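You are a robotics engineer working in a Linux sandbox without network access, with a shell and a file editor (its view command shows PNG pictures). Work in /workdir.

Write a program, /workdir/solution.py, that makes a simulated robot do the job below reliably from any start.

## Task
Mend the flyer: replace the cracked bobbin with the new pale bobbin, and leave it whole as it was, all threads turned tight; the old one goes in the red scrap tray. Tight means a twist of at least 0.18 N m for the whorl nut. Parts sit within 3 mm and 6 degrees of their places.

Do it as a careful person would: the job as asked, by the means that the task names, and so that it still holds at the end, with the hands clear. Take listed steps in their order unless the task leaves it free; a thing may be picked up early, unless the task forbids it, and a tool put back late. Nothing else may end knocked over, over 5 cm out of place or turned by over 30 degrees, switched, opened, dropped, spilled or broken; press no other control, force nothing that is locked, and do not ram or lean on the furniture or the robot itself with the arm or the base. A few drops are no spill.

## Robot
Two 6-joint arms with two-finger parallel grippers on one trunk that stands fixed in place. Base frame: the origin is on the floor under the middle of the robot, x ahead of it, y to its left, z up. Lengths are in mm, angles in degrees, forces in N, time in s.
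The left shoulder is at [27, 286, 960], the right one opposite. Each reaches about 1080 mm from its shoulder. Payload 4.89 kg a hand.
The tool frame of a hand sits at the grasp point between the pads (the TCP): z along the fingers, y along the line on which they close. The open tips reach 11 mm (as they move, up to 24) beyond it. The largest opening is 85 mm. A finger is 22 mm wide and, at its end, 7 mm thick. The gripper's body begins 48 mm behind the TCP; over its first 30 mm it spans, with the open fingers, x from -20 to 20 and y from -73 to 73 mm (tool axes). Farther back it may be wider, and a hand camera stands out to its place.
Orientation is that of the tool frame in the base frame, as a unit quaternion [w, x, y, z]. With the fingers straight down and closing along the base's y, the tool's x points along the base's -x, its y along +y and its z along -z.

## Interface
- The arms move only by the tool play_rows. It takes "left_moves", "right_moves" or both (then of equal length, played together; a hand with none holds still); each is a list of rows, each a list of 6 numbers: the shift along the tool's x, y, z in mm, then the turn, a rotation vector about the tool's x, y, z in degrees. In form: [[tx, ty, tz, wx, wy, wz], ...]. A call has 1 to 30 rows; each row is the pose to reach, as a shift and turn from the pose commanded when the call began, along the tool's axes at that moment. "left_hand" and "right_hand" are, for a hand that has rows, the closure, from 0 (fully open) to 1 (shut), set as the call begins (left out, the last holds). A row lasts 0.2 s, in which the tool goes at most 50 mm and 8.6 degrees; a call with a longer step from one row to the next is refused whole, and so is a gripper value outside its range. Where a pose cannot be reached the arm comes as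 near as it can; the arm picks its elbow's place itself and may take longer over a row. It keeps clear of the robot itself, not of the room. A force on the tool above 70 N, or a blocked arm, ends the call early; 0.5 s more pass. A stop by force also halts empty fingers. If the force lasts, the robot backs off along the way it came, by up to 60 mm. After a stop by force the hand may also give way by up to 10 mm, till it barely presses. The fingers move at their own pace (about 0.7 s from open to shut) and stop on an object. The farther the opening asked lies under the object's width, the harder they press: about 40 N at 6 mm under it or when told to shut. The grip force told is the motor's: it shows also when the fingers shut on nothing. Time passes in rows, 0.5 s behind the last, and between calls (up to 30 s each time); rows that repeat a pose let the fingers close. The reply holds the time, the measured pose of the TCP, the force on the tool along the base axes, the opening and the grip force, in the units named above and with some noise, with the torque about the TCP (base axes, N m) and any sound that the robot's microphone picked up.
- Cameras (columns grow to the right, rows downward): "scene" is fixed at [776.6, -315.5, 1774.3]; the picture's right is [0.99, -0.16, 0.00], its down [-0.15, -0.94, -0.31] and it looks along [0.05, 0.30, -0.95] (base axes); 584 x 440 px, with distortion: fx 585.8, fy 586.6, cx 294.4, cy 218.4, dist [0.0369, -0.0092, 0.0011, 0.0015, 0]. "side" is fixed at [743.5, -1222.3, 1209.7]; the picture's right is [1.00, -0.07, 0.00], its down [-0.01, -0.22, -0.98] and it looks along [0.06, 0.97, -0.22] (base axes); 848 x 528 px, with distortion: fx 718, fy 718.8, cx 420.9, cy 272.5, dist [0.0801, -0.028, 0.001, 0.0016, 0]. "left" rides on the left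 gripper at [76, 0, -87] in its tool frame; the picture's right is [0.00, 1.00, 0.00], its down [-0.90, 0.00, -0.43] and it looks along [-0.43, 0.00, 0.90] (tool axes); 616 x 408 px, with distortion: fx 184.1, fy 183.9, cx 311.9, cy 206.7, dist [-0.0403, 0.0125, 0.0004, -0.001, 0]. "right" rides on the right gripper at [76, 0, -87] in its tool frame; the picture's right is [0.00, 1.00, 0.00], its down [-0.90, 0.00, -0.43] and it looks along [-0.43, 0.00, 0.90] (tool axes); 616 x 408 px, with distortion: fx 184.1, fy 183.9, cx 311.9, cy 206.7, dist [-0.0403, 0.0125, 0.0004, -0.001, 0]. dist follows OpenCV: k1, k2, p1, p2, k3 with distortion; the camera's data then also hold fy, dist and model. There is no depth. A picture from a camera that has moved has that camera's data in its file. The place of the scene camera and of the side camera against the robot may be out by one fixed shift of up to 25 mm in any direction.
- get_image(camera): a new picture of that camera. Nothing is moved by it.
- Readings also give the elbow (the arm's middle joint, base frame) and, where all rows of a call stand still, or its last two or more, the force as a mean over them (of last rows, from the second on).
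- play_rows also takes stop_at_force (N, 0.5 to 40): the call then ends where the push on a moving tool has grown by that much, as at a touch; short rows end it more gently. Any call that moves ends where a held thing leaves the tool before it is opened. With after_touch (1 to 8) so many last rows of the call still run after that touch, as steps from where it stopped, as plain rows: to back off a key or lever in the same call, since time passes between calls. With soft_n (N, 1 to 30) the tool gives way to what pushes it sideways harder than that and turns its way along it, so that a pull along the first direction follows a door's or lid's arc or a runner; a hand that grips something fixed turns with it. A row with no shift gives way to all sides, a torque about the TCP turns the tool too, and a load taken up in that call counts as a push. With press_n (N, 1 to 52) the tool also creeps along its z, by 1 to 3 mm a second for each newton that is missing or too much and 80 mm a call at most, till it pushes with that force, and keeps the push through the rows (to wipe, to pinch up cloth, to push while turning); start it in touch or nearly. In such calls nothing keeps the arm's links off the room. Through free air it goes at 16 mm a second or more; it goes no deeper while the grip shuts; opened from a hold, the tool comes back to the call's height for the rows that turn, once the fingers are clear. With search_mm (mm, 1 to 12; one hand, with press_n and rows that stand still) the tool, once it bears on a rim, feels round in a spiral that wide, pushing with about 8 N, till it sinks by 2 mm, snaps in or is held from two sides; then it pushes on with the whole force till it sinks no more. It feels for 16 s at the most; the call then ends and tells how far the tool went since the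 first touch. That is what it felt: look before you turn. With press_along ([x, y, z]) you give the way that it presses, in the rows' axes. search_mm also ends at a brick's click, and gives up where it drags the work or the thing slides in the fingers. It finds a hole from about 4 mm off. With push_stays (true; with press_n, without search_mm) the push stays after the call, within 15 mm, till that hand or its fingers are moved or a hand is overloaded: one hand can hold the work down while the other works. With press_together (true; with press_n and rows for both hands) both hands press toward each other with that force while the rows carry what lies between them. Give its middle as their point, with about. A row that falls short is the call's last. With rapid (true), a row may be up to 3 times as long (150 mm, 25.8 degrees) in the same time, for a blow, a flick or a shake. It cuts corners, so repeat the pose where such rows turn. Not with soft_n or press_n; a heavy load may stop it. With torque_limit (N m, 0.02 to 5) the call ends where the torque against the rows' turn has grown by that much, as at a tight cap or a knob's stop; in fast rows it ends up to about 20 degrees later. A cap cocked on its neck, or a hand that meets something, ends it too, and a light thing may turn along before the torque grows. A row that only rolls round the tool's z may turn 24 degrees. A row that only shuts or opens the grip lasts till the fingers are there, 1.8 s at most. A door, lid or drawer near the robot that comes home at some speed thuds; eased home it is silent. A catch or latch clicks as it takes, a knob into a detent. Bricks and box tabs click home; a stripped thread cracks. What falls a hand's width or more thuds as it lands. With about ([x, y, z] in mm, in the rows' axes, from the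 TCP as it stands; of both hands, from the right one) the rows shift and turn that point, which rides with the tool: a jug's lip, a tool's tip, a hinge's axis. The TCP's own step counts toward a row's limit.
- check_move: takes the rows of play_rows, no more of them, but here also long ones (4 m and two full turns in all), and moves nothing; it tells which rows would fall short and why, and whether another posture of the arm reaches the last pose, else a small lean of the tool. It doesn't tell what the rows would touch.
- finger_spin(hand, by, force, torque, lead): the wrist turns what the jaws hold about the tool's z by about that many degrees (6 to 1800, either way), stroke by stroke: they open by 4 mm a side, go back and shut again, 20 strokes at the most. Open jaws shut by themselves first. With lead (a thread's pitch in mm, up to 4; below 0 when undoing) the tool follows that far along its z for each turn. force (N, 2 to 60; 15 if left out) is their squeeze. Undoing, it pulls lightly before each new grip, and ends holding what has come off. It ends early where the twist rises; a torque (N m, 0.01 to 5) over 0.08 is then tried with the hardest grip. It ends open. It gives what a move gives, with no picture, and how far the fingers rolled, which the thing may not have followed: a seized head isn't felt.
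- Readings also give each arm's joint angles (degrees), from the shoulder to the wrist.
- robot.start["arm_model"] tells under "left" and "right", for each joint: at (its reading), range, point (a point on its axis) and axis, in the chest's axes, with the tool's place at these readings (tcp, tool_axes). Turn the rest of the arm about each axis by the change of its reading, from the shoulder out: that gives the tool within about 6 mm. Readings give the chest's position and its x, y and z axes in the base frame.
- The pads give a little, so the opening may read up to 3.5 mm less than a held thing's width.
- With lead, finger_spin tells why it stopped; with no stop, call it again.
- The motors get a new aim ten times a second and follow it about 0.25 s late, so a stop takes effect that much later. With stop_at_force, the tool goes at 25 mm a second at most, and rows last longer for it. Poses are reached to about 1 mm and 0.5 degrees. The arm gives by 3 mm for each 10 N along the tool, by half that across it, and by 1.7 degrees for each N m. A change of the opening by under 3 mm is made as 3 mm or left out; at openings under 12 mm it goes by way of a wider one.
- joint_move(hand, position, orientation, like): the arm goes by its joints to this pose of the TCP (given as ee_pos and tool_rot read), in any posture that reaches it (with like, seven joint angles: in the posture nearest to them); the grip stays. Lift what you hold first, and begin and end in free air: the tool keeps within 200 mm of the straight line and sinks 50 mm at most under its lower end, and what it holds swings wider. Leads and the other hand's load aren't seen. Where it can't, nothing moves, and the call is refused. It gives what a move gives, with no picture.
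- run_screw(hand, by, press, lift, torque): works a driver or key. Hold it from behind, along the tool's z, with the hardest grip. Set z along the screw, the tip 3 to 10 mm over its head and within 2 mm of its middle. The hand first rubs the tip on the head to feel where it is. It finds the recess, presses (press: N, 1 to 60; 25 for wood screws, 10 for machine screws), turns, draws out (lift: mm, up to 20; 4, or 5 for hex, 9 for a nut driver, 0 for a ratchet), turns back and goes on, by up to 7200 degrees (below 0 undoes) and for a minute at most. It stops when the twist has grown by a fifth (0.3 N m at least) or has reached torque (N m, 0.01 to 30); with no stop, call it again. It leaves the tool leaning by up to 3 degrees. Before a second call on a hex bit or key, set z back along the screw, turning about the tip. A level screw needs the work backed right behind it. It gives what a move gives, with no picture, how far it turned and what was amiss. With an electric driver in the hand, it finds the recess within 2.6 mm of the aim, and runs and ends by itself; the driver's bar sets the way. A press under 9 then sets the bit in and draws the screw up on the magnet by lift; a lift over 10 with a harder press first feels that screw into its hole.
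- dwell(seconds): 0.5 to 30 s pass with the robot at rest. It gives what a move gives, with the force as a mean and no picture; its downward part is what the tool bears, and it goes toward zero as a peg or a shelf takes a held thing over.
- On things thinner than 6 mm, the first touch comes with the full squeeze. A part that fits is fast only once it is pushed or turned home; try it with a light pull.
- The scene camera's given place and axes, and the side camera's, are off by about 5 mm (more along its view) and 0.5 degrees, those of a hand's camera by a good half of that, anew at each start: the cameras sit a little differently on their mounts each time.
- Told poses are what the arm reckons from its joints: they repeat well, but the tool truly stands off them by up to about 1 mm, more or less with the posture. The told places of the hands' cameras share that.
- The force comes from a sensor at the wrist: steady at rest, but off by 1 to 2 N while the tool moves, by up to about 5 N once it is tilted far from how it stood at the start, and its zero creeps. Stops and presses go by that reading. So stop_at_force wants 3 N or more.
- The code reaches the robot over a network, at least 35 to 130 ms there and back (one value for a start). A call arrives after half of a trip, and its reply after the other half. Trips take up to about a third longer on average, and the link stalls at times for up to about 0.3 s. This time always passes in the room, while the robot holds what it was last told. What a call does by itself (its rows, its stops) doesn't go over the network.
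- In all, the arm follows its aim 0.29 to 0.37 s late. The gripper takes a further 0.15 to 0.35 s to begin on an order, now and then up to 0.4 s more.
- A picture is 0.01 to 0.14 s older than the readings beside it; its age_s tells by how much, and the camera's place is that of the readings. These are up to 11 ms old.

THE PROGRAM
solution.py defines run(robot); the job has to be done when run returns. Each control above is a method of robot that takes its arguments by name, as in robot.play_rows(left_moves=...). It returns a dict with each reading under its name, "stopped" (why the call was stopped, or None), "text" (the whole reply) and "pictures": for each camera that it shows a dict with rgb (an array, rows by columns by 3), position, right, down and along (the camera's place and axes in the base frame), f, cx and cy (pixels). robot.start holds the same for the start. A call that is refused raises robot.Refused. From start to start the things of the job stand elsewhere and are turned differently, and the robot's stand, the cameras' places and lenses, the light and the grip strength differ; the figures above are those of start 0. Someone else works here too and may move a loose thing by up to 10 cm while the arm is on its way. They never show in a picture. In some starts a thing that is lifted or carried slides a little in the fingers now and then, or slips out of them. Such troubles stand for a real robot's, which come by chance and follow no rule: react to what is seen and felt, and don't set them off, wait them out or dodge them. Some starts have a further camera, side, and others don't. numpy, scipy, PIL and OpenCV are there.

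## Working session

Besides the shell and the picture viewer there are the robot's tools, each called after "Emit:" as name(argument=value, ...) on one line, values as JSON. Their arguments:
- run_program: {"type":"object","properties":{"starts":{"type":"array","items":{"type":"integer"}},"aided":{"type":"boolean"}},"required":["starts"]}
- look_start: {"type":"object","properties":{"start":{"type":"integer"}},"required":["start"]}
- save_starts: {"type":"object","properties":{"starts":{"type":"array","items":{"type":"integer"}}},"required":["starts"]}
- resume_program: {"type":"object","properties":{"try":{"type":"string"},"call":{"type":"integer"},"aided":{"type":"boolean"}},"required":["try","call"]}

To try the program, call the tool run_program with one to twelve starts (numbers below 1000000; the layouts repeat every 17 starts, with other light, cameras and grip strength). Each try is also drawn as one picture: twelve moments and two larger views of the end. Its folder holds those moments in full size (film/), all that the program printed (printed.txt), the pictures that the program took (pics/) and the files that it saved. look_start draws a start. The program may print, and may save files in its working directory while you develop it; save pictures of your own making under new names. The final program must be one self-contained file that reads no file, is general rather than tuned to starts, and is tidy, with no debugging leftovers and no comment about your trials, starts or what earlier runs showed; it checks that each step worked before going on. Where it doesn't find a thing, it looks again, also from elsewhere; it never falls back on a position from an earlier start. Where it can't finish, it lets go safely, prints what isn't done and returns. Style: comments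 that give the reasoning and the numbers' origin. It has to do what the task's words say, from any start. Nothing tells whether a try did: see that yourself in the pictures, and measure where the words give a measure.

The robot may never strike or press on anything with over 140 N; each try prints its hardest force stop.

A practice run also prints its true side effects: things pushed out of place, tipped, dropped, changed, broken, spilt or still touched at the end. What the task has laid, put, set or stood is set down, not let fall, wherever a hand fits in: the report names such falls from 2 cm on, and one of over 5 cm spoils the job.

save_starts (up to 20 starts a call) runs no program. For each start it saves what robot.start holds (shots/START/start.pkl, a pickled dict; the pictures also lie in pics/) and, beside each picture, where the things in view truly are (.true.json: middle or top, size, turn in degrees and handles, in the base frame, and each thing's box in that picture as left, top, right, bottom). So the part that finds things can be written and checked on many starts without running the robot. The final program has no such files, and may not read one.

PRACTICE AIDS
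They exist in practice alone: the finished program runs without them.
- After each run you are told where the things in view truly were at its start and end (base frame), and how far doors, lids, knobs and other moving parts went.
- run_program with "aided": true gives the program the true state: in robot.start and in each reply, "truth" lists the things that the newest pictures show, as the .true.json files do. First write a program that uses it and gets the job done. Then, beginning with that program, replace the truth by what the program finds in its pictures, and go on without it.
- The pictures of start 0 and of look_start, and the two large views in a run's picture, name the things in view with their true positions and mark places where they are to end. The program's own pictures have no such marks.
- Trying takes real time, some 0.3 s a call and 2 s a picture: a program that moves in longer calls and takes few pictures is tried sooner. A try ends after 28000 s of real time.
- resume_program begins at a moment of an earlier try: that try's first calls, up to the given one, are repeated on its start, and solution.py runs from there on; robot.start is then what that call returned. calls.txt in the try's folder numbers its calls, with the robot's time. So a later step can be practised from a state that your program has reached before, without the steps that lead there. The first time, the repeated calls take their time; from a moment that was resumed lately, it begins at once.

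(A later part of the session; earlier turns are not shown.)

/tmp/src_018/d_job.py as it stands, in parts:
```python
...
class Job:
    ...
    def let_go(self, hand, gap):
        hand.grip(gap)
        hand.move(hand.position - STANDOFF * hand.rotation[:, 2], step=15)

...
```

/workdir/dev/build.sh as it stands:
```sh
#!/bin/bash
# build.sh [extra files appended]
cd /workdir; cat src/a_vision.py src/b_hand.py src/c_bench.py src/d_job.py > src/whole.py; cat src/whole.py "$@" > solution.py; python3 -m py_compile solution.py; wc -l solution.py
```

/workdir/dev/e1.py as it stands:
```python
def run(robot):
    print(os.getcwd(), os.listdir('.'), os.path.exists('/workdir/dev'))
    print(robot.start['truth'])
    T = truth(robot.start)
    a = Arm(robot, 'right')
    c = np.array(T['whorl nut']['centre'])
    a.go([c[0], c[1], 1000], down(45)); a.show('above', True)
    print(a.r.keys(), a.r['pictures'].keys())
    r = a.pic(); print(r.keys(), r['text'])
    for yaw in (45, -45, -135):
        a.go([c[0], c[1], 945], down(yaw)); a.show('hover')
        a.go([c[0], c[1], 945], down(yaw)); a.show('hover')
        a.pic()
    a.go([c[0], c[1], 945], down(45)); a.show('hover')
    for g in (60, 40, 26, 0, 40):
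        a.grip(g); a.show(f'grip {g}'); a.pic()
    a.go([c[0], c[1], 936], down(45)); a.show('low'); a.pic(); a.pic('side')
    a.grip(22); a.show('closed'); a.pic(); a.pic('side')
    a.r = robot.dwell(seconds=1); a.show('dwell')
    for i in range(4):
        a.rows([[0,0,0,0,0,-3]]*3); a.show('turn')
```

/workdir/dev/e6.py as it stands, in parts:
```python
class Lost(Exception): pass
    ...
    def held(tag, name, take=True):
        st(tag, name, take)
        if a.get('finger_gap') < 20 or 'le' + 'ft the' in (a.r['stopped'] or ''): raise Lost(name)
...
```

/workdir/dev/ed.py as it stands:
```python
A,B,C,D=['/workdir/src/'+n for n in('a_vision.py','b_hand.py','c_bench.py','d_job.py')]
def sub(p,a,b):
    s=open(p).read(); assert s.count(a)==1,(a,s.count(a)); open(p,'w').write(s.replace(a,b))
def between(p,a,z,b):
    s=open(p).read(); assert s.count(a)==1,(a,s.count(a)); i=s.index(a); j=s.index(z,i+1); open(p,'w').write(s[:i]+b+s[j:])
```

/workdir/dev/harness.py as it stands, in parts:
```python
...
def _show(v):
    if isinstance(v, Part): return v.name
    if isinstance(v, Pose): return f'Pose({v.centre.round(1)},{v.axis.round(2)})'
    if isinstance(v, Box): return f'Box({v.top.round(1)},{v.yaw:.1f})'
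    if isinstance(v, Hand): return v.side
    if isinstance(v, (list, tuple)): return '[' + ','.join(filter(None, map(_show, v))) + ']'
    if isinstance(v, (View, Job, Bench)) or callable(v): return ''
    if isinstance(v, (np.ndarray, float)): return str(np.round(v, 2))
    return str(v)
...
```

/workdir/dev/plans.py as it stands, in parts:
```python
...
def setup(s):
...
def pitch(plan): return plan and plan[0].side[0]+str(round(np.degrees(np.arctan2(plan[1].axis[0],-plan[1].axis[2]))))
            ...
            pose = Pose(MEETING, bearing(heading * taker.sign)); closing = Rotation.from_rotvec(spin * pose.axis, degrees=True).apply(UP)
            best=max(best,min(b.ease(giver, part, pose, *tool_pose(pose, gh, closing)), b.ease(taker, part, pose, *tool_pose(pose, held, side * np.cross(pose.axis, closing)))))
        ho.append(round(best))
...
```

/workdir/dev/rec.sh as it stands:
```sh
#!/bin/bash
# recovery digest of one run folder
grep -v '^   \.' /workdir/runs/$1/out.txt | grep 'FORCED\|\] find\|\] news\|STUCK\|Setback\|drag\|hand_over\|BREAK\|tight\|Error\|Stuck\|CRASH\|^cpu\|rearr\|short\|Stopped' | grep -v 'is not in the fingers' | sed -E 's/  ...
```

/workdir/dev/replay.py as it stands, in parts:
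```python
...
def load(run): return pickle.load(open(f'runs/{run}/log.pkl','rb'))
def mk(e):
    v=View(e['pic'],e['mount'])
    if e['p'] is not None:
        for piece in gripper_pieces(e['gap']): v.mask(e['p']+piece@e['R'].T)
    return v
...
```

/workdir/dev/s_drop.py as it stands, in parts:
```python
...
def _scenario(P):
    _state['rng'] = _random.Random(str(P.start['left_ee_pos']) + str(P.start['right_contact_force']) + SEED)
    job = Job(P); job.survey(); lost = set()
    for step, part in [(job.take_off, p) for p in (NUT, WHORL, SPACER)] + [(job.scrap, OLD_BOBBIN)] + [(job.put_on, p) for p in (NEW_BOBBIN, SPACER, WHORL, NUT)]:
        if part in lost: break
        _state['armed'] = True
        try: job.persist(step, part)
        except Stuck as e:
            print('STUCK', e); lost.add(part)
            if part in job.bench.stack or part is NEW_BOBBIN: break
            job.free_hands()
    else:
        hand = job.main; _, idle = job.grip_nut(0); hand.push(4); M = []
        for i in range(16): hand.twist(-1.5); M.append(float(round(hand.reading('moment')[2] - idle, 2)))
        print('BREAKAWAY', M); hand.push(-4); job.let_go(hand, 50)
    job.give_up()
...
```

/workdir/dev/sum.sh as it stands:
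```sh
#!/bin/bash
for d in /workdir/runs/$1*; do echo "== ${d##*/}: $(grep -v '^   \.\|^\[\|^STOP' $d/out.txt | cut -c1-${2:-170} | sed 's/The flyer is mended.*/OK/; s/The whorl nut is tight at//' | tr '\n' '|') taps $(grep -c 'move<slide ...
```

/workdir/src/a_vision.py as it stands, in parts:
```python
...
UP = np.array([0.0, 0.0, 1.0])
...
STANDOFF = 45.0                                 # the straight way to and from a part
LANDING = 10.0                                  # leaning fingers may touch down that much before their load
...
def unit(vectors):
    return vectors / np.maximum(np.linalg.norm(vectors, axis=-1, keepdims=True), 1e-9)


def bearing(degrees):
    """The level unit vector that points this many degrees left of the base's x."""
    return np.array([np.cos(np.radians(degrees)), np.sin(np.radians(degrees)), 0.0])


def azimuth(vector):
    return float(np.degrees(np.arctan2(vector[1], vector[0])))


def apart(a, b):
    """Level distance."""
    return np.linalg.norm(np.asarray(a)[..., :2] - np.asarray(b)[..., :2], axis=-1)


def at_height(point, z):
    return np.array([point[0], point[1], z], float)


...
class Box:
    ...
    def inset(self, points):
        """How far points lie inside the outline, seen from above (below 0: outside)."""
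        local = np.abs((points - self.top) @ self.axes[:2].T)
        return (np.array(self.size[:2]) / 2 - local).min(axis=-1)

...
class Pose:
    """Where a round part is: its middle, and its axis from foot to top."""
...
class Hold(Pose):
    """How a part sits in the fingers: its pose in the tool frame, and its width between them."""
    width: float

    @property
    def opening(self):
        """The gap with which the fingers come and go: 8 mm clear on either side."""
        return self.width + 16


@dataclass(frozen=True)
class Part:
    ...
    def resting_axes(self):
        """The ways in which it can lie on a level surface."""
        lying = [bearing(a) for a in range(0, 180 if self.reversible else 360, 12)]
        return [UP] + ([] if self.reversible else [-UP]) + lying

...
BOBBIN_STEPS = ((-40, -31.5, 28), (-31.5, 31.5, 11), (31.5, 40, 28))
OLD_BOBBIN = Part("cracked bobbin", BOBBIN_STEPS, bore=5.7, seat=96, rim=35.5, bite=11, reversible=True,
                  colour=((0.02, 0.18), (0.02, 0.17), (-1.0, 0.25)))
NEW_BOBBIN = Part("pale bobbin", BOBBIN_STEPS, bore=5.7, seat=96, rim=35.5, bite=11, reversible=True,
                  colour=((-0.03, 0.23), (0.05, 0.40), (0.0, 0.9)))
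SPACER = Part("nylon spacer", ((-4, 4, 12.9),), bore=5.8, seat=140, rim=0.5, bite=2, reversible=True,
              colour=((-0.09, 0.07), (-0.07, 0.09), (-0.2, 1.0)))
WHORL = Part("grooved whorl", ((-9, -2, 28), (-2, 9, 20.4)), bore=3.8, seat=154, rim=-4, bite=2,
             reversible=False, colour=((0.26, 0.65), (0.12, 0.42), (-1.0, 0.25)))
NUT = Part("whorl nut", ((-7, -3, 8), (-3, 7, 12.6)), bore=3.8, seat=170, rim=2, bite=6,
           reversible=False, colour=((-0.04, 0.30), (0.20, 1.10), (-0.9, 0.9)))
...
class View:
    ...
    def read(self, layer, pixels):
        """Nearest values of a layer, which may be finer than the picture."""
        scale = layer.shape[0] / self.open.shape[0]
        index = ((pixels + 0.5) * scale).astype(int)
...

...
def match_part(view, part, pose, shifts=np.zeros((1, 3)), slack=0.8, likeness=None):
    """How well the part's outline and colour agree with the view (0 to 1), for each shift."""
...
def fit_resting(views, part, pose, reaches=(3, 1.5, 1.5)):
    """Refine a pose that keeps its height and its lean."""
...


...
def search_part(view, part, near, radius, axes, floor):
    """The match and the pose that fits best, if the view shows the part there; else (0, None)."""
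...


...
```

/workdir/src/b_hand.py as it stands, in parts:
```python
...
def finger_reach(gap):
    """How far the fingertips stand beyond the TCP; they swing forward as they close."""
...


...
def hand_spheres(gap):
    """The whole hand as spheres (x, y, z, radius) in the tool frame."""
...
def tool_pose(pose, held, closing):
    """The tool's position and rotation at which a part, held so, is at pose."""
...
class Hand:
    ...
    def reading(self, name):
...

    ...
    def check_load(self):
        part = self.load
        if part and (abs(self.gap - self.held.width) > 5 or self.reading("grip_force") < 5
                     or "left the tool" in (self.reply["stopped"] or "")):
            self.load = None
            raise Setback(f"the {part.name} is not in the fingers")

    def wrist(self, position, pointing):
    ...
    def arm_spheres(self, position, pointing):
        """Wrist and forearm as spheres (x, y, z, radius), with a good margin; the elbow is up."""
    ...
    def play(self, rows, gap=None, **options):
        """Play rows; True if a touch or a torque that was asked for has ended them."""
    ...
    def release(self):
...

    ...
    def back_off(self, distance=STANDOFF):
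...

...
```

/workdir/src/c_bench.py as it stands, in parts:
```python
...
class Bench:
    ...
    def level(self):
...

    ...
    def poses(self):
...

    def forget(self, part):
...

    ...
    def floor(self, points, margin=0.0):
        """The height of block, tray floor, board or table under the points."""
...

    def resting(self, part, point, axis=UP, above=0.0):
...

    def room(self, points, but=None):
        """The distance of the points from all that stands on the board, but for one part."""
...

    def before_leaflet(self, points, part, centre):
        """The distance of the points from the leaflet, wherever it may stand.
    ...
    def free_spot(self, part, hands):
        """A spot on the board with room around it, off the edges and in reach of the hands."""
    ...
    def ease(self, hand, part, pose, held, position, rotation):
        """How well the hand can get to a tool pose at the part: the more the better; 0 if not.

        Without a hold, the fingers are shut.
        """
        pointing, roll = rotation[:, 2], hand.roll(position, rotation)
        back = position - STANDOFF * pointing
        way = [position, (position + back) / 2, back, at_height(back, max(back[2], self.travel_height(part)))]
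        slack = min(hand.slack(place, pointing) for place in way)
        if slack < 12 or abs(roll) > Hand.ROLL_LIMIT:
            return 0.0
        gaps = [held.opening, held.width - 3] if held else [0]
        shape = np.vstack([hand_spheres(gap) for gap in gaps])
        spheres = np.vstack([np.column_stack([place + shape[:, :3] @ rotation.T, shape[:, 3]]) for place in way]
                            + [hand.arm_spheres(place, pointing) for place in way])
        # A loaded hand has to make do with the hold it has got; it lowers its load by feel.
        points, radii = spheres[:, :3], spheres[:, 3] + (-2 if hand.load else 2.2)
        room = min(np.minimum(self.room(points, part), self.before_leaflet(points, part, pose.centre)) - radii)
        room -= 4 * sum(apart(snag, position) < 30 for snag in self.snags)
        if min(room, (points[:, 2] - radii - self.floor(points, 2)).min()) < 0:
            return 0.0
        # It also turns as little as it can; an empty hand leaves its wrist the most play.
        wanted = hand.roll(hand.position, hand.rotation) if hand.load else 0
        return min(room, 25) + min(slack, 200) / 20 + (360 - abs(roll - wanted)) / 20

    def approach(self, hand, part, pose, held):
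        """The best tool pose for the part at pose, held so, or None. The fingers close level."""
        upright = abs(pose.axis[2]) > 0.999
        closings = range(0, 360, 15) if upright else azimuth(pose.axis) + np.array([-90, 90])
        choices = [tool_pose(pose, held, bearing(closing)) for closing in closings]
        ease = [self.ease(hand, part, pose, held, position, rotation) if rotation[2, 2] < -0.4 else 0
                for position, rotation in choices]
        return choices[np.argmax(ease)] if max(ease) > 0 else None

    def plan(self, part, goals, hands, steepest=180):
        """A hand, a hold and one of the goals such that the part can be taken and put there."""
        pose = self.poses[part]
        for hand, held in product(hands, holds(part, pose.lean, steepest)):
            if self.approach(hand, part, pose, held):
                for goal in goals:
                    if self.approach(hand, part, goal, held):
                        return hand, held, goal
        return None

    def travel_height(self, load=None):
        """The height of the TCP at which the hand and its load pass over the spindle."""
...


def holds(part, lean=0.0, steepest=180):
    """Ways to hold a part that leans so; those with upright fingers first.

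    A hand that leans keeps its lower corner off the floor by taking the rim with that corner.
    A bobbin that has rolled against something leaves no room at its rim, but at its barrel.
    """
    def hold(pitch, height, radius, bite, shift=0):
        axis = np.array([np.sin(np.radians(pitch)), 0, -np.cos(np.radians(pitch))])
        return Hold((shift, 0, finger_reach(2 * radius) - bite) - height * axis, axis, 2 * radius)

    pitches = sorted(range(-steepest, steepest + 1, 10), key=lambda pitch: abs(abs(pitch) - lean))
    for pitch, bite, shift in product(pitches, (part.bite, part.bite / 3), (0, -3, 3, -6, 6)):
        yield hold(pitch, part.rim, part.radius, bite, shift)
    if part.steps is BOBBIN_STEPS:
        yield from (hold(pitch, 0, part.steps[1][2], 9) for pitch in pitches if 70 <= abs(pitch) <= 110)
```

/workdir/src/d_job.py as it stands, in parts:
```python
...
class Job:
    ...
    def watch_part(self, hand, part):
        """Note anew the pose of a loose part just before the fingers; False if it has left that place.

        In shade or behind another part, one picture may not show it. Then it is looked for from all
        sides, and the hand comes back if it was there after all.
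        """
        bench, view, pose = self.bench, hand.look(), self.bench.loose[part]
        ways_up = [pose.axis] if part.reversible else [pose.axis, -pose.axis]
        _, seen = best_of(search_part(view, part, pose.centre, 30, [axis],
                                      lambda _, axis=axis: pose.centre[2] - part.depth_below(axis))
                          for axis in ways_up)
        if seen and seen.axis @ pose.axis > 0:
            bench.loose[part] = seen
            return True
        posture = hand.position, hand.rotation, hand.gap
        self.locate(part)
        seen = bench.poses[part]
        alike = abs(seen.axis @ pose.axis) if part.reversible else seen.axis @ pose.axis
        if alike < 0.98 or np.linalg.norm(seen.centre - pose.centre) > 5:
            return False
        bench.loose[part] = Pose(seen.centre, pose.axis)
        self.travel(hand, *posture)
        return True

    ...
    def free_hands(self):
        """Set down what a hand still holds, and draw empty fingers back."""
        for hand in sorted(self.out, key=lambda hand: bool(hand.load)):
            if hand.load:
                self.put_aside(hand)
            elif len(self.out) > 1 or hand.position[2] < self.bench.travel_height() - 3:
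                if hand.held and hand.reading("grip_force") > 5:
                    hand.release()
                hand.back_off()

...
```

```bash
cd /workdir && cat > /tmp/e.py <<'EOF'
import sys; sys.path.insert(0,'/workdir/dev')
from ed import *
sub(B,'''        self.load = None
        self.play([np.zeros(6)], gap=max(self.held.opening, self.gap + 8))
''','''        """Open by 8 mm on either side."""
        self.load = None
        self.play([np.zeros(6)], gap=self.gap + 16)
''')
sub(D,'if hand.held and hand.reading("grip_force") > 5:','if hand.reading("grip_force") > 5:')
EOF
python3 /tmp/e.py && dev/build.sh && cat > dev/t_flip.py <<'EOF'
import sys; sys.path[:0]=['dev']
from replay import *
import glob
W={}; F={}
for d in sorted(glob.glob('runs/01[0-7]_*')):
    try: L=load(d[5:])
    except Exception: continue
    for i,e in enumerate(L):
        if e['p'] is None: continue
        for part in (NUT,WHORL):
            t=e['truth'].get(part.name)
            if not t or t['tilt'] not in (0,180) or t['centre'][2]>800: continue
            c=np.array(t['centre']); ax=UP if t['tilt']==0 else -UP
            if e['tag'].startswith('watch_part') and np.linalg.norm(c-e['p']-60*e['R'][:,2])<25:
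                v=mk(e); m=[search_part(v,part,c,10,[a],lambda _:c[2]-part.half)[0] for a in (ax,-ax)]
                W.setdefault((part.name,t['tilt']),[]).append((m[0],m[0]-max(m[1],.42)))
            if e['tag'].startswith('look_around<views_of<locate') and i+3<len(L) and L[i+3]['n']==e['n']+6 and L[i+3]['tag']==e['tag'] and apart(c,e['p'])<50:
                vs=[mk(x) for x in L[i:i+4]]
                m=[sorted(match_part(v,part,p)[0] for v in vs)[-2] for p in (fit_resting(vs,part,Pose(c,a)) for a in (ax,-ax))]
                F.setdefault((part.name,t['tilt']),[]).append((m[0],m[0]-m[1]))
for nm,X in (('watch',W),('find',F)):
    for k,v in X.items():
        v=np.array(v); print(nm,k,len(v),'match',np.sort(v[:,0])[:4],'margin',np.sort(v[:,1])[:8],'median',np.median(v[:,1]).round(2))
EOF
time python3 dev/t_flip.py
```

```text
1534 solution.py
watch ('whorl nut', 0) 106 match [0.   0.49 0.6  0.65] margin [-0.42  0.07  0.18  0.2   0.21  0.21  0.23  0.23] median 0.37
watch ('grooved whorl', 0) 109 match [0. 0. 0. 0.] margin [-0.42 -0.42 -0.42 -0.42 -0.42 -0.42  0.05  0.15] median 0.25
watch ('whorl nut', 180) 2 match [0.75 0.81] margin [0.1  0.14] median 0.12
watch ('grooved whorl', 180) 7 match [0.76 0.78 0.8  0.82] margin [0.34 0.36 0.38 0.4  0.46 0.46 0.47] median 0.4
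find ('whorl nut', 0) 14 match [0.7  0.73 0.79 0.8 ] margin [0.18 0.21 0.24 0.25 0.27 0.27 0.27 0.28] median 0.28
find ('grooved whorl', 180) 4 match [0.84 0.85 0.87 0.89] margin [0.42 0.46 0.47 0.48] median 0.47
find ('grooved whorl', 0) 24 match [0.15 0.2  0.71 0.73] margin [-0.03  0.01  0.1   0.13  0.15  0.16  0.18  0.19] median 0.22
find ('whorl nut', 180) 1 match [0.78] margin [0.08] median 0.08
real	3m1.118s
user	3m16.296s
sys	0m5.199s
```

```bash
cd /workdir && cat > /tmp/e.py <<'EOF'
import sys; sys.path.insert(0,'/workdir/dev')
from ed import *
sub(D,'''        if seen and seen.axis @ pose.axis > 0:
            bench.loose[part] = seen
            return True
''','''        if seen:
            bench.loose[part] = seen
            return seen.axis @ pose.axis > 0
''')
sub(D,'False if it has left that place.','False if it lies otherwise.')
sub('/workdir/dev/s_drop.py','job.let_go(hand, 50)','hand.release(); hand.back_off()')
sub('/workdir/dev/plans.py','b.ease(giver, part, pose, *','b.ease(giver, part, pose, gh, *')
sub('/workdir/dev/plans.py','b.ease(taker, part, pose, *','b.ease(taker, part, pose, held, *')
EOF
python3 /tmp/e.py && dev/build.sh && time python3 dev/plans.py; dev/rec.sh 017_start20 | tail -12
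```

```text
1534 solution.py
0 r0 r0 r0 r-20 r-20 r0 r0 r0 | None l-60 l-60 r-60 None None l-50 l60 r60 r60 r60 None | [45, 45] 14
1 r0 r0 r0 r-10 r-10 r0 r0 r0 | l-60 l-60 l-60 r-60 r-60 r-60 l-50 l60 r60 r60 r60 None | [45, 45] 12
2 l0 l0 l0 l-20 l0 l0 l0 l0 | None l-60 None r-60 l-60 r-60 l-50 l60 l60 l60 l60 None | [45, 45] 12
3 r0 r0 r0 r-30 r-20 r0 r0 r0 | l-60 l-60 r-60 r-60 r-60 r-60 None l60 r60 r60 r60 None | [45, 45] 14
4 r0 r0 r0 r0 r0 r0 r0 r0 | None r-60 r-60 None r-60 r-60 r-50 r60 r60 None None None | [40, 40] 8
5 l0 l0 l0 l-30 l0 l0 l0 l0 | l-60 l-60 l-60 l60 l-60 l-60 None l-60 l-60 l60 l-60 l-60 | [45, 45] 9
6 r0 r0 r0 r-20 r-10 r0 r0 r0 | r-60 r-60 r-60 r-60 r-60 r-60 None l60 r60 r60 r60 None | [45, 45] 9
7 r0 r0 r0 r0 r0 r0 r0 r0 | None None r-60 r-60 r-60 r-60 r60 r60 r60 r60 r60 None | [45, 44] 10
8 r0 r0 r0 r0 r0 r0 r0 r0 | None None l-60 r-60 None r-60 l-50 l60 r-50 r-50 r-50 None | [45, 44] 12
9 r0 r0 r0 r-10 r0 r0 r0 r0 | None None r-60 r-60 r-60 r-60 l-60 l-60 r-60 r-60 r-60 None | [45, 44] 9
10 r0 r0 r0 r0 r0 r0 r0 r0 | None None r-60 r-60 r-60 r-60 r60 r60 r60 r60 r60 None | [45, 44] 7
11 r0 r0 r0 r-10 r-10 r0 r0 r0 | None r-60 r-60 r-60 r-60 r-60 r60 l-60 r60 r60 r60 None | [45, 45] 8
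12 r0 r0 r0 r-10 r0 r0 r0 r0 | None None r-60 l-60 l-60 r-60 l-50 l60 r60 r60 r60 None | [45, 44] 11
13 l0 l0 l0 l-30 l0 l0 l0 l0 | l-60 l-60 None None l-60 l-60 None l-60 l-60 l60 l-60 l-60 | [45, 45] 13
14 l0 l0 l0 l-20 l0 l0 l0 l0 | None None l-60 l60 l-60 l-60 None l60 l60 l60 l60 l60 | [45, 45] 11
15 r0 r0 r0 r-10 r0 r0 r0 r0 | r-60 r-60 r-60 r-60 r-60 r-60 None None r60 r60 r60 None | [45, 44] 11
16 l0 l0 l0 r-20 l0 l0 l0 l0 | None l-60 l-60 l-60 l-60 l-60 l-60 l-60 l-60 l60 l-60 None | [45, 45] 20
[341-349] drag_clear[pale] -> None truth [954, 132, 767] 90
[359-359] find[pale,[919.9 132.9 838. ]] -> [954.1 132.6 768.5],[-0.75 0.66 0. ]) truth [954, 132, 767] 90
[359-359] find[pale,[954.12 132.63 768.5 ]] -> [954.4 132.3 768.5],[-0.75 0.66 0. ]) truth [954, 132, 767] 90
[341-359] rearrange[pale] -> None truth [954, 132, 767] 90
[359-367] drag_clear[pale] -> None truth [929, 158, 767] 90
[377-377] find[pale,[914.1 166.2 841.4]] -> [929.1 158.1 768.5],[-0.75 0.66 0. ]) truth [929, 158, 767] 90
[359-377] rearrange[pale] -> None truth [929, 158, 767] 90
[377-385] drag_clear[pale] -> None truth [903, 182, 767] 90
[395-395] find[pale,[887. 183.7 842.4]] -> [903.5 181.8 768.5],[-0.75 0.67 0. ]) truth [903, 182, 767] 90
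[377-395] rearrange[pale] -> None truth [903, 182, 767] 90
STUCK the pale cannot be taken the right way up
cpu 224 calls 398 pics 79 clock 829.4
real	4m41.214s
user	4m39.910s
sys	0m1.187s
```

```bash
cd /workdir && cat > dev/t_barrel.py <<'EOF'
import sys; sys.path[:0]=['dev']
from plans import *
def re_plan(job,b,part):
    spot, pose = b.free_spot(part, job.hands), b.poses[part]
    ends = [pose, Pose(pose.centre, -pose.axis)] if part.reversible and pose.lean > 45 else [pose]
    for axes, end in product(([UP], part.resting_axes()), ends):
        b.loose[part]=end
        plan = b.plan(part, [b.resting(part, spot, axis, LANDING) for axis in axes], job.hands)
        if plan: return pitch(plan), plan[1].width, round(plan[2].lean)
if __name__=='__main__':
    job,b=setup(3); L=load('017_start20'); T=L[-1]['truth']
    for p in (NUT,WHORL,SPACER,OLD_BOBBIN): b.forget(p); b.loose[p]=Pose(np.array(T[p.name]['centre']),UP)
    for c in ((954.4,132.3,768.5),(929.1,158.1,768.5),(903.5,181.8,768.5)):
        b.loose[NEW_BOBBIN]=Pose(np.array(c),unit(np.array([-.75,.66,0]))); t=time.time()
        print(c,b.board.inset(np.array(c)),re_plan(job,b,NEW_BOBBIN),time.time()-t)
    for box,r in ((b.flyer,1),(b.flyer,0),(b.tray,0),(b.tray,1)):
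        for s in (-1,1):
            c=box.top+s*box.axes[r]*(box.size[r]/2+29); b.loose[NEW_BOBBIN]=b.resting(NEW_BOBBIN,c,box.axes[1-r]); t=time.time()
            print(c,round(b.room(b.loose[NEW_BOBBIN].centre,NEW_BOBBIN)),re_plan(job,b,NEW_BOBBIN),time.time()-t)
EOF
python3 dev/t_barrel.py
```

```text
(954.4, 132.3, 768.5) -33.11811568342176 None 3.525869131088257
(929.1, 158.1, 768.5) -35.362247839859435 None 3.740398645401001
(903.5, 181.8, 768.5) -35.84503668088689 ('l-80', 22, 90) 3.099832057952881
[ 710.19 -107.18  776.  ] 17 None 6.959900617599487
[847.81 -10.82 776.  ] 17 None 3.630021572113037
[719.35  26.19 776.  ] 29 None 5.899757385253906
[ 838.65 -144.19  776.  ] 29 None 3.758166551589966
[1071.43  -64.98  778.  ] 29 None 2.1433122158050537
[ 944.57 -201.02  778.  ] 29 None 2.7843945026397705
[939.98 -69.57 778.  ] 29 None 2.164428949356079
[1076.02 -196.43  778.  ] 29 None 1.7439632415771484
```

```bash
cd /workdir && cat > /tmp/t.py <<'EOF'
import sys; sys.path[:0]=['dev']
from t_barrel import *
def why(b,hand,part,pose,held):
    out=[]
    for closing in azimuth(pose.axis)+np.array([-90,90]):
        position,rotation=tool_pose(pose,held,bearing(closing))
        if rotation[2,2]>-.4: continue
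        pointing, roll = rotation[:, 2], hand.roll(position, rotation)
        back = position - STANDOFF * pointing
        way = [position, (position + back) / 2, back, at_height(back, max(back[2], b.travel_height(part)))]
        slack = min(hand.slack(place, pointing) for place in way)
        if slack<12: return f'slack{slack:.0f}'
        shape = np.vstack([hand_spheres(gap) for gap in [held.opening, held.width - 3]])
        spheres = np.vstack([np.column_stack([place + shape[:, :3] @ rotation.T, shape[:, 3]]) for place in way]+ [hand.arm_spheres(place, pointing) for place in way])
        points, radii = spheres[:, :3], spheres[:, 3] + 2.2
        for nm,v in (('room',b.room(points,part)-radii),('leaf',b.before_leaflet(points, part, pose.centre)-radii),('floor',points[:, 2] - radii - b.floor(points, 2))):
            if v.min()<0: i=v.argmin(); out.append(f'{nm}{v.min():.0f}{shape[i%len(shape)].round() if i<4*len(shape) else "arm"}')
        out.append(f'roll{roll:.0f}')
    return ' '.join(out)
for s in (3,0):
  job,b=setup(s)
  for p in (NUT,WHORL,SPACER,OLD_BOBBIN): b.forget(p)
  poses=[Pose(np.array((954.4,132.3,768.5)),unit(np.array([-.75,.66,0])))]*(s==3)+[b.resting(NEW_BOBBIN,box.top+s*box.axes[r]*(box.size[r]/2+d),box.axes[1-r]) for box,r,d in ((b.flyer,1,41),(b.flyer,0,29),(b.tray,0,29)) for s in (-1,1)]
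  for pose in poses:
    b.loose[NEW_BOBBIN]=pose; print(pose.centre, re_plan(job,b,NEW_BOBBIN))
    for held in [h for h in holds(NEW_BOBBIN,90) if h.width==22][:2]: print('    ',[why(b,h,NEW_BOBBIN,pose,held) for h in job.hands])
EOF
python3 /tmp/t.py
```

```text
[954.4 132.3 768.5] None
     ['slack-176', 'slack-70']
     ['slack-176', 'slack-70']
[ 700.36 -114.06  776.  ] None
     ['room-0[ 0. 26. 23.  0.] roll70', 'room-0[ 0. 26. 23.  0.] roll24']
     ['room-0[  0. -26.  23.   0.] roll-110', 'room-0[  0. -26.  23.   0.] roll-156']
[857.64  -3.94 776.  ] None
     ['slack-32', 'slack-36']
     ['slack-32', 'slack-36']
[719.35  26.19 776.  ] None
     ['room-11[  0. -68. -66.   0.] floor-0[-11. -27.  11.   0.] roll-11', 'room-11[  0. -68. -66.   0.] floor-0[-11. -27.  11.   0.] roll-56']
     ['room-11[  0.  62. -55.   0.] floor-0[-11.  27.  11.   0.] roll169', 'room-11[  0.  62. -55.   0.] floor-0[-11.  27.  11.   0.] roll124']
[ 838.65 -144.19  776.  ] None
     ['room-11[  0.  62. -55.   0.] floor-0[-11.  27.  11.   0.] roll-25', 'slack-91']
     ['room-11[  0. -68. -66.   0.] floor-0[  0. -27.  11.   0.] roll155', 'slack-91']
[1071.43  -64.98  776.  ] None
     ['slack-196', 'slack-244']
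     ['slack-196', 'slack-244']
[ 944.57 -201.02  776.  ] None
     ['slack-43', 'slack-204']
     ['slack-43', 'slack-204']
[ 700.12 -111.88  776.  ] None
     ['room-0[ 0. 26. 23.  0.] roll60', 'room-0[ 0. 26. 23.  0.] roll15']
     ['room-0[  0. -26.  23.   0.] roll-120', 'room-0[  0. -26.  23.   0.] roll-165']
[835.88  23.88 776.  ] None
     ['slack-27', 'slack-5']
     ['slack-27', 'slack-5']
[694.46  29.54 776.  ] None
     ['room-11[  0. -62. -55.   0.] floor-0[  0. -27.  11.   0.] roll-20', 'room-11[  0. -62. -55.   0.] floor-0[  0. -27.  11.   0.] roll-66']
     ['room-11[  0.  62. -55.   0.] floor-0[ 0. 27. 11.  0.] roll160', 'room-11[  0.  62. -55.   0.] floor-0[ 0. 27. 11.  0.] roll114']
[ 841.54 -117.54  776.  ] None
     ['room-11[  0.  62. -55.   0.] floor-0[ 0. 27. 11.  0.] roll-33', 'slack-78']
     ['room-11[  0. -62. -55.   0.] floor-0[  0. -27.  11.   0.] roll147', 'slack-78']
[1021.02  -47.57  776.  ] None
     ['slack-156', 'slack-193']
     ['slack-156', 'slack-193']
[ 884.98 -174.43  776.  ] None
     ['slack4', 'slack-143']
     ['slack4', 'slack-143']
```

```bash
cd /workdir && cat > /tmp/e.py <<'EOF'
import sys; sys.path.insert(0,'/workdir/dev')
from ed import *
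between(A,'''    """How a part sits in the fingers:''','''@dataclass(frozen=True)''','''    """How a part is held: its pose in the tool frame, and its width between the fingers."""
    width: float
    clearance: float = 8.0      # on either side, as the open fingers come


''')
sub(C,'gaps = [held.opening, held.width - 3] if held else [0]','gaps = [held.opening, held.width - 3] if held else [0]')
sub(A,'''as the open fingers come

''','''as the open fingers come

    @property
    def opening(self):
        return self.width + 2 * self.clearance

''')
between(C,'    def approach(self, hand','    def plan(self','''    def approach(self, hand, part, pose, held):
        """The best tool pose for the part at pose, held so, or None. The fingers close about level."""
        spins = Rotation.from_rotvec(np.outer(range(0, 360, 15), pose.axis), degrees=True)
        closings = spins.apply(bearing(azimuth(pose.axis) + 90))
        choices = [tool_pose(pose, held, closing) for closing in closings if abs(closing[2]) < 0.6]
        ease = [self.ease(hand, part, pose, held, position, rotation) * (1 - abs(rotation[2, 1]))
                if rotation[2, 2] < -0.4 else 0 for position, rotation in choices]
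        return choices[np.argmax(ease)] if max(ease) > 0 else None

''')
s=open(C).read(); i=s.index('def holds(part')
open(C,'w').write(s[:i]+'''def holds(part, lean=0.0, steepest=180):
    """Ways to hold a part that leans so; those with upright and widely opened fingers first.

    A hand that leans keeps its lower corner off the floor by taking the rim with that corner.
    A bobbin that has rolled against something leaves no room at its rim, but at its barrel.
    """
    def hold(pitch, height, radius, bite, shift, clearance):
        axis = np.array([np.sin(np.radians(pitch)), 0, -np.cos(np.radians(pitch))])
        return Hold((shift, 0, finger_reach(2 * radius) - bite) - height * axis, axis, 2 * radius, clearance)

    pitches = sorted(range(-steepest, steepest + 1, 10), key=lambda pitch: abs(abs(pitch) - lean))
    for clearance, pitch, bite, shift in product((8, 4), pitches, (part.bite, part.bite / 3), (0, -3, 3, -6, 6)):
        yield hold(pitch, part.rim, part.radius, bite, shift, clearance)
    if part.steps is BOBBIN_STEPS:
        yield from (hold(pitch, 0, part.steps[1][2], 9, 0, 5) for pitch in pitches if 70 <= abs(pitch) <= 110)
''')
EOF
python3 /tmp/e.py && dev/build.sh && python3 dev/t_barrel.py
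```

```text
1534 solution.py
(954.4, 132.3, 768.5) -33.11811568342176 ('l-60', 56, 0) 3.786508798599243
(929.1, 158.1, 768.5) -35.362247839859435 ('l-60', 56, 0) 4.001197338104248
(903.5, 181.8, 768.5) -35.84503668088689 ('l-60', 56, 0) 4.034824848175049
[ 710.19 -107.18  776.  ] 17 ('r-60', 56, 0) 2.460777759552002
[847.81 -10.82 776.  ] 17 None 45.46394872665405
[719.35  26.19 776.  ] 29 ('l-60', 56, 0) 7.0648651123046875
[ 838.65 -144.19  776.  ] 29 ('r-60', 56, 0) 13.576764583587646
[1071.43  -64.98  778.  ] 29 None 19.56748366355896
[ 944.57 -201.02  778.  ] 29 ('r-60', 56, 0) 10.164353132247925
[939.98 -69.57 778.  ] 29 ('r-70', 22, 90) 23.957942724227905
[1076.02 -196.43  778.  ] 29 ('r-30', 56, 0) 2.144988536834717
```

```bash
cd /workdir && sed -i "s/^SEED = .*/SEED = 'c'/" dev/s_drop.py && sed -i 's/The whorl nut is tight at/The whorl nut is turned on with/' dev/sum.sh && sed -i 's/\\|tight\\|/\\|turned on\\|/' dev/rec.sh && python3 - <<'EOF'
import sys; sys.path.insert(0,'/workdir/dev')
from ed import *
sub('/workdir/dev/harness.py',"    if isinstance(v, Pose): return","    if isinstance(v, Hold): return f'Hold({v.centre.round(1)},{v.axis.round(2)},{v.width},{v.clearance})'\n    if isinstance(v, Pose): return")
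EOF
dev/build.sh dev/harness.py dev/s_drop.py
```

```text
1643 solution.py
```

Emit:
run_program(starts=[102,103,104,105,106,107,108,109], aided=true)

```text
start 102: the program ran to its end; ended at 1436 s after 740 calls; force stops 0; side effects: none; picture: runs/019_start102/film.png
truly, at the start (base frame, mm): spinning flyer middle [764.0, -48.0, 836.0], turned -45.0 degrees; pale bobbin middle [856.0, 84.0, 788.0], turned 9.0 degrees; nylon spacer middle [768.0, -44.0, 888.0], turned -45.0 degrees; grooved whorl middle [768.0, -44.0, 902.0], turned -45.0 degrees; whorl nut middle [768.0, -44.0, 918.0], turned -45.0 degrees; cracked bobbin middle [768.0, -44.0, 844.0], turned -45.0 degrees; red scrap tray top [953.0, -111.0, 752.0], turned -137.0 degrees
truly, at the end (base frame, mm): spinning flyer middle [763.0, -49.0, 836.0], turned -46.0 degrees; pale bobbin middle [768.0, -45.0, 844.0], turned 47.0 degrees; nylon spacer middle [768.0, -44.0, 888.0], turned -48.0 degrees; grooved whorl middle [768.0, -44.0, 902.0], turned -87.0 degrees; whorl nut middle [768.0, -45.0, 918.0], turned 41.0 degrees; cracked bobbin middle [954.0, -112.0, 792.0], turned 9.0 degrees; red scrap tray top [954.0, -112.0, 752.0], turned -137.0 degrees

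start 103: the program ran to its end; ended at 1318 s after 711 calls; force stops 0; side effects: none; picture: runs/019_start103/film.png
truly, at the start (base frame, mm): spinning flyer middle [724.0, -13.0, 836.0], turned -41.0 degrees; pale bobbin middle [599.0, 256.0, 788.0], turned -136.0 degrees; nylon spacer middle [728.0, -8.0, 888.0], turned -41.0 degrees; grooved whorl middle [728.0, -8.0, 902.0], turned -41.0 degrees; whorl nut middle [728.0, -8.0, 918.0], turned -41.0 degrees; cracked bobbin middle [728.0, -8.0, 844.0], turned -41.0 degrees; red scrap tray top [905.0, -112.0, 752.0], turned -134.0 degrees
truly, at the end (base frame, mm): spinning flyer middle [724.0, -14.0, 836.0], turned -42.0 degrees; pale bobbin middle [728.0, -9.0, 844.0], turned 10.0 degrees; nylon spacer middle [728.0, -9.0, 888.0], turned -31.0 degrees; grooved whorl middle [728.0, -9.0, 902.0], turned -36.0 degrees; whorl nut middle [728.0, -9.0, 918.0], turned 152.0 degrees; cracked bobbin middle [903.0, -113.0, 792.0], turned -106.0 degrees; red scrap tray top [906.0, -112.0, 752.0], turned -134.0 degrees

start 104: the program ran to its end; ended at 1399 s after 945 calls; force stops 0; side effects: none; picture: runs/019_start104/film.png
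truly, at the start (base frame, mm): spinning flyer middle [571.0, 34.0, 836.0], turned -92.0 degrees; pale bobbin middle [633.0, 186.0, 788.0], turned 16.0 degrees; nylon spacer middle [578.0, 34.0, 888.0], turned -92.0 degrees; grooved whorl middle [578.0, 34.0, 902.0], turned -92.0 degrees; whorl nut middle [578.0, 34.0, 918.0], turned -92.0 degrees; cracked bobbin middle [578.0, 34.0, 844.0], turned -92.0 degrees; red scrap tray top [871.0, -79.0, 752.0], turned -131.0 degrees; blue work board middle [658.0, 41.0, 744.0], turned -41.0 degrees
truly, at the end (base frame, mm): spinning flyer middle [578.0, 33.0, 842.0], turned -109.0 degrees; pale bobbin middle [584.0, 31.0, 849.0], turned -140.0 degrees; nylon spacer middle [404.0, 147.0, 744.0], turned -118.0 degrees; grooved whorl middle [733.0, 29.0, 761.0], turned -100.0 degrees; whorl nut middle [510.0, 211.0, 763.0], turned -87.0 degrees; cracked bobbin middle [870.0, -77.0, 793.0], turned -101.0 degrees; red scrap tray top [870.0, -77.0, 753.0], turned -132.0 degrees

start 105: the program ran to its end; ended at 1120 s after 582 calls; force stops 0; side effects: none; picture: runs/019_start105/film.png
truly, at the start (base frame, mm): spinning flyer middle [774.0, -63.0, 836.0], turned -55.0 degrees; pale bobbin middle [820.0, 126.0, 788.0], turned -27.0 degrees; nylon spacer middle [779.0, -59.0, 888.0], turned -55.0 degrees; grooved whorl middle [779.0, -59.0, 902.0], turned -55.0 degrees; whorl nut middle [779.0, -59.0, 918.0], turned -55.0 degrees; cracked bobbin middle [779.0, -59.0, 844.0], turned -55.0 degrees; red scrap tray top [1008.0, -133.0, 752.0], turned -133.0 degrees
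truly, at the end (base frame, mm): spinning flyer middle [774.0, -63.0, 836.0], turned -55.0 degrees; pale bobbin middle [779.0, -59.0, 844.0], turned -91.0 degrees; nylon spacer middle [779.0, -60.0, 888.0], turned -58.0 degrees; grooved whorl middle [779.0, -59.0, 902.0], turned -46.0 degrees; whorl nut middle [779.0, -59.0, 918.0], turned 116.0 degrees; cracked bobbin middle [1011.0, -133.0, 792.0], turned 0.0 degrees; red scrap tray top [1008.0, -133.0, 752.0], turned -133.0 degrees

start 106: the program ran to its end; ended at 1306 s after 667 calls; force stops 1, the hardest at 86 N; side effects: flyer leaflet is still touched; picture: runs/019_start106/film.png
truly, at the start (base frame, mm): spinning flyer middle [459.0, -477.0, 836.0], turned -130.0 degrees; pale bobbin middle [494.0, -318.0, 788.0], turned 117.0 degrees; nylon spacer middle [464.0, -481.0, 888.0], turned -130.0 degrees; grooved whorl middle [464.0, -481.0, 902.0], turned -130.0 degrees; whorl nut middle [464.0, -481.0, 918.0], turned -130.0 degrees; cracked bobbin middle [464.0, -481.0, 844.0], turned -130.0 degrees; red scrap tray top [486.0, -684.0, 752.0], turned 180.0 degrees; scrap tray middle [486.0, -684.0, 763.0], turned -90.0 degrees; flyer leaflet middle [745.0, -546.0, 873.0], turned -86.0 degrees; blue work board middle [438.0, -443.0, 744.0], turned -90.0 degrees
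truly, at the end (base frame, mm): spinning flyer middle [459.0, -476.0, 836.0], turned -130.0 degrees; pale bobbin middle [464.0, -481.0, 844.0], turned -23.0 degrees; nylon spacer middle [464.0, -480.0, 888.0], turned -135.0 degrees; grooved whorl middle [464.0, -480.0, 902.0], turned -139.0 degrees; whorl nut middle [467.0, -434.0, 785.0], turned 108.0 degrees; cracked bobbin middle [483.0, -298.0, 788.0], turned -98.0 degrees; red scrap tray top [486.0, -684.0, 752.0], turned 180.0 degrees; flyer leaflet middle [806.0, -562.0, 876.0], turned -73.0 degrees; blue work board middle [438.0, -443.0, 744.0], turned -90.0 degrees

start 107: the program ran to its end; ended at 1426 s after 795 calls; force stops 0; side effects: none; picture: runs/019_start107/film.png
truly, at the start (base frame, mm): spinning flyer middle [836.0, 161.0, 836.0], turned -47.0 degrees; pale bobbin middle [628.0, 354.0, 788.0], turned -19.0 degrees; nylon spacer middle [841.0, 165.0, 888.0], turned -47.0 degrees; grooved whorl middle [841.0, 165.0, 902.0], turned -47.0 degrees; whorl nut middle [841.0, 165.0, 918.0], turned -47.0 degrees; cracked bobbin middle [841.0, 165.0, 844.0], turned -47.0 degrees; red scrap tray top [968.0, -14.0, 752.0], turned -136.0 degrees
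truly, at the end (base frame, mm): spinning flyer middle [837.0, 159.0, 836.0], turned -47.0 degrees; pale bobbin middle [843.0, 163.0, 844.0], turned 27.0 degrees; nylon spacer middle [842.0, 164.0, 888.0], turned 165.0 degrees; grooved whorl middle [842.0, 163.0, 902.0], turned -33.0 degrees; whorl nut middle [842.0, 163.0, 918.0], turned 62.0 degrees; cracked bobbin middle [964.0, -14.0, 792.0], turned 63.0 degrees; red scrap tray top [968.0, -14.0, 752.0], turned -136.0 degrees

start 108: the program ran to its end; ended at 324 s after 195 calls; force stops 0; side effects: none; picture: runs/019_start108/film.png
truly, at the start (base frame, mm): spinning flyer middle [819.0, -112.0, 836.0], turned -36.0 degrees; pale bobbin middle [770.0, 150.0, 788.0], turned 86.0 degrees; nylon spacer middle [822.0, -107.0, 888.0], turned -36.0 degrees; grooved whorl middle [822.0, -107.0, 902.0], turned -36.0 degrees; whorl nut middle [822.0, -107.0, 918.0], turned -36.0 degrees; cracked bobbin middle [822.0, -107.0, 844.0], turned -36.0 degrees; red scrap tray top [988.0, -218.0, 752.0], turned -134.0 degrees
truly, at the end (base frame, mm): spinning flyer middle [820.0, -113.0, 836.0], turned -27.0 degrees; pale bobbin middle [770.0, 150.0, 788.0], turned 86.0 degrees; nylon spacer middle [823.0, -107.0, 888.0], turned -27.0 degrees; grooved whorl middle [823.0, -107.0, 902.0], turned -27.0 degrees; whorl nut middle [823.0, -107.0, 924.0], turned 68.0 degrees; cracked bobbin middle [823.0, -107.0, 844.0], turned -27.0 degrees; red scrap tray top [988.0, -218.0, 752.0], turned -134.0 degrees

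start 109: the program ran to its end; ended at 1006 s after 571 calls; force stops 0; side effects: none; picture: runs/019_start109/film.png
truly, at the start (base frame, mm): spinning flyer middle [662.0, -153.0, 836.0], turned -88.0 degrees; pale bobbin middle [639.0, 41.0, 788.0], turned -72.0 degrees; nylon spacer middle [669.0, -153.0, 888.0], turned -88.0 degrees; grooved whorl middle [669.0, -153.0, 902.0], turned -87.0 degrees; whorl nut middle [669.0, -153.0, 918.0], turned -87.0 degrees; cracked bobbin middle [669.0, -153.0, 844.0], turned -88.0 degrees; red scrap tray top [855.0, -238.0, 752.0], turned -137.0 degrees; blue work board middle [654.0, -97.0, 744.0], turned -47.0 degrees; flyer leaflet middle [903.0, 169.0, 873.0], turned -53.0 degrees
truly, at the end (base frame, mm): spinning flyer middle [661.0, -153.0, 836.0], turned -88.0 degrees; pale bobbin middle [667.0, -152.0, 844.0], turned -48.0 degrees; nylon spacer middle [667.0, -153.0, 888.0], turned -108.0 degrees; grooved whorl middle [667.0, -152.0, 902.0], turned -58.0 degrees; whorl nut middle [667.0, -153.0, 918.0], turned 35.0 degrees; cracked bobbin middle [855.0, -240.0, 792.0], turned -103.0 degrees; red scrap tray top [855.0, -238.0, 752.0], turned -137.0 degrees
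```

```bash
cd /workdir && dev/sum.sh 019 90 | sed 's/FORCED DROP[^|]*|Setback: the [a-z ]* is not in the fingers.|/D /g; s/NOTE [0-9]* [^|]*heard[^|]*|//g' | cut -c1-1500
```

```text
== 019_start102: FORCED DROP whorl nut [697.  46. 985.]|Setback: the whorl nut is not in the fingers.|FORCED DROP grooved whorl [726.  29. 985.]|Setback: the grooved whorl is not in the fingers.|Setback: the fingers met something on their way to the grooved whorl.|Setback: the fingers met something on their way to the grooved whorl.|Setback: the grooved whorl is not in the fingers.|FORCED DROP nylon spacer [ 843. -223.  985.]|Setback: the nylon spacer is not in the fingers.|D D Setback: the nylon spacer is not in the fingers.|FORCED DROP nylon spacer [ 812. -153.  985.]|Setback: the nylon spacer is not in the fingers.|FORCED DROP grooved whorl [641. 176. 985.]|Setback: the grooved whorl is not in the fingers.|FORCED DROP whorl nut [720.  16. 985.]|Setback: the whorl nut is not in the fingers.| 0.39 N m.|BREAKAWAY [-0.12, -0.22, -0.3, -0.29, -0.28, -0.27, -0.26, -0.21, -0.19, -0.2, -0.16, -0.1|cpu 326 calls 734 pics 156 clock 1435.7| taps 4
== 019_start103: FORCED DROP whorl nut [698.  15. 985.]|Setback: the whorl nut is not in the fingers.|Setback: the whorl nut is not in the fingers.|D D FORCED DROP cracked bobbin [ 861.  -89. 1030.]|Setback: the cracked bobbin is not in the fingers.|FORCED DROP pale bobbin [ 697.   49. 1030.]|Setback: the pale bobbin is not in the fingers.|FORCED DROP nylon spacer [713.  32. 985.]|Setback: the nylon spacer is not in the fingers.|FORCED DROP grooved whorl [498. 119. 985.]|Setback: the grooved whorl is not in the fingers.|Setback: the grooved whorl is not in the fingers.|D  0.38 N m.|BREAKAWAY [-0.13, -0.11, -0.1, -0.08, -0.07, 0.0, -0.06, -0.12, -0.21, -0.29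, -0.21, -0.27|cpu 247 calls 707 pics 159 clock 1317.5| taps 5
== 019_start104: FORCED DROP whorl nut [510. 182. 986.]|Setback: the whorl nut is not in the fingers.|D FORCED DROP nylon spacer [473. 100. 986.]|Setback: the nylon spacer is not in the fingers.|FORCED DROP cracked bobbin [ 741.  -21. 1030.]|Setback: the cracked bobbin is not in the fingers.|FORCED DROP pale bobbin [ 631.  168. 1031.]|Setback: the pale bobbin is not in the fingers.|Setback: the pale bobbin does not go onto the spindle.|Setback: the pale bobbin is not down in its place.|Setback: the pale bobbin does not go onto the spindle.|Setback: the pale bobbin is not down in its place.|Setback: the pale bobbin is not in the fingers.|Setback: the pale bobbin does not go onto the spindle.|STUCK 7 tries with the pale bobbin have failed|cpu 173 calls 942 pics 110 clock 1398.8| taps 127
== 019_start105: FORCED DROP whorl nut [686.  57. 985.]|Setback: the whorl nut is not in the fingers.|D D FORCED DROP cracked bobbin [ 810.  -69. 1030.]|Setback: the cracked bobbin is not in the fingers.|FORCED DROP pale bobbin [ 799.   59. 1030.]|Setback: the pale bobbin is not in the fingers.|FORCED DROP nylon spacer [735.  20. 985.]|Setback: the nylon spacer is not in the fingers.|FORCED DROP grooved whorl [712.  -9. 985.]|Setback: the grooved whorl is not in the fingers.|FORCED DROP whorl nut [756. -31. 985.]|Setback: the whorl nut is not in the fingers.| 0.37 N m.|BREAKAWAY [-0.34, -0.32, -0.3, -0.27, -0.27, -0.23, -0.19, -0.2, -0.14, -0.12, -0.1, -0.08|cpu 201 calls 577 pics 115 clock 1119.7| taps 4
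== 019_start106: FORCED DROP whorl nut [ 403. -257.  985.]|Setback: the whorl nut is not in the fingers.|FORCED DROP grooved whorl [ 393. -355.  985.]|Setback: the grooved whorl is not in the fingers.|D FORCED DROP cracked bobbin [ 485. -682. 1030.]|Setback: the cracked bobbin is not in the fingers.|FORCED DROP pale bobbin [ 479. -399. 1030.]|Setback: the pale bobbin is not in the fingers.|Setback: the pale bobbin has not stayed where it was put.|Setback: something is in the way of the pale bobbin.|D FORCED DROP grooved whorl [ 394. -355.  943.]|Setback: the grooved whorl is not in the fingers.|FORCED DROP whorl nut [ 455. -443.  985.]|Setback: the whorl nut is not in the fingers.|Setback: the right arm fell short of [ 814. -769.  955.].|Setback: the right arm fell short of [ 815. -768. 1010.].|Setback: the right arm fell short of [ 813. -769.  955.].|Setback: the right arm fell short of [ 815. -769. 1009.].|Setback: the right arm fell short of [ 790. -353.  985.].|Setback: the right arm was stopped: stopped in row 1 (right hand): the force on the tool p|STUCK 7 tries with the whorl nut have failed|Traceback (most recent call last):|  File "solution.py", line 1606, in run|    try: globals().get('_scenario', _plain_run)(P)|         ~~~~~~~~~~~~~~~~~~~~~~~~~~~~~~~~~~~~~~^^^|  File "solution.py", line 1639, in _scenario|    hand = job.main; _, idle = job.grip_nut(0); hand.push(4); M = []|                               ~~~~~~~~~~~~^^^|  File "solution.py", line 1377, in grip_nut|
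== 019_start107: FORCED DROP whorl nut [684. 203. 985.]|Setback: the whorl nut is not in the fingers.|FORCED DROP grooved whorl [674.  94. 985.]|Setback: the grooved whorl is not in the fingers.|D FORCED DROP cracked bobbin [ 924.   37. 1030.]|Setback: the cracked bobbin is not in the fingers.|Setback: the cracked bobbin is not in the fingers.|FORCED DROP pale bobbin [628. 353. 954.]|Setback: the pale bobbin is not in the fingers.|D Setback: something is in the way of the nylon spacer.|Setback: something is in the way of the nylon spacer.|Setback: something is in the way of the nylon spacer.|Setback: something is in the way of the nylon spacer.|Setback: something is in the way of the nylon spacer.|FORCED DROP grooved whorl [680. 137. 985.]|Setback: the grooved whorl is not in the fingers.|D Setback: the whorl nut is not in the fingers.| 0.37 N m.|BREAKAWAY [-0.28, -0.28, -0.28, -0.25, -0.25, -0.2, -0.18, -0.15, -0.13, -0.1, -0.11, -0.0|cpu 236 calls 789 pics 170 clock 1425.7| taps 7
== 019_start108: D STUCK the whorl nut does not come off|cpu 41 calls 195 pics 12 clock 323.4| taps 0
== 019_start109: FORCED DROP whorl nut [609. -95. 985.]|Setback: the whorl nut is not in the fingers.|Setback: the fingers met something on their way to the whorl nut.|FORCED DROP grooved whorl [573.  36. 985.]|Setback: the grooved whorl is not in the fingers.|FORCED DROP nylon spacer [467. -10. 985.]|Setback: the nylon spacer is not in the fingers.|D FORCED DROP pale bobbin [ 639.   41. 1030.]|Setback: the pale bobbin is not in the fingers.|FORCED DROP nylon spacer [401.  37. 944.]|Setback: the nylon spacer is not in the fingers.|FORCED DROP grooved whorl [ 649. -115.  985.]|Setback: the grooved whorl is not in the fingers.|FORCED DROP whorl nut [550. -38. 985.]|Setback: the whorl nut is not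 in the fingers.| 0.38 N m.|BREAKAWAY [-0.1, -0.09, -0.07, -0.01, 0.01, 0.05, -0.08, -0.14, -0.2, -0.26, -0.27, -0.24,|cpu 167 calls 565 pics 115 clock 1006.2| taps 4
```

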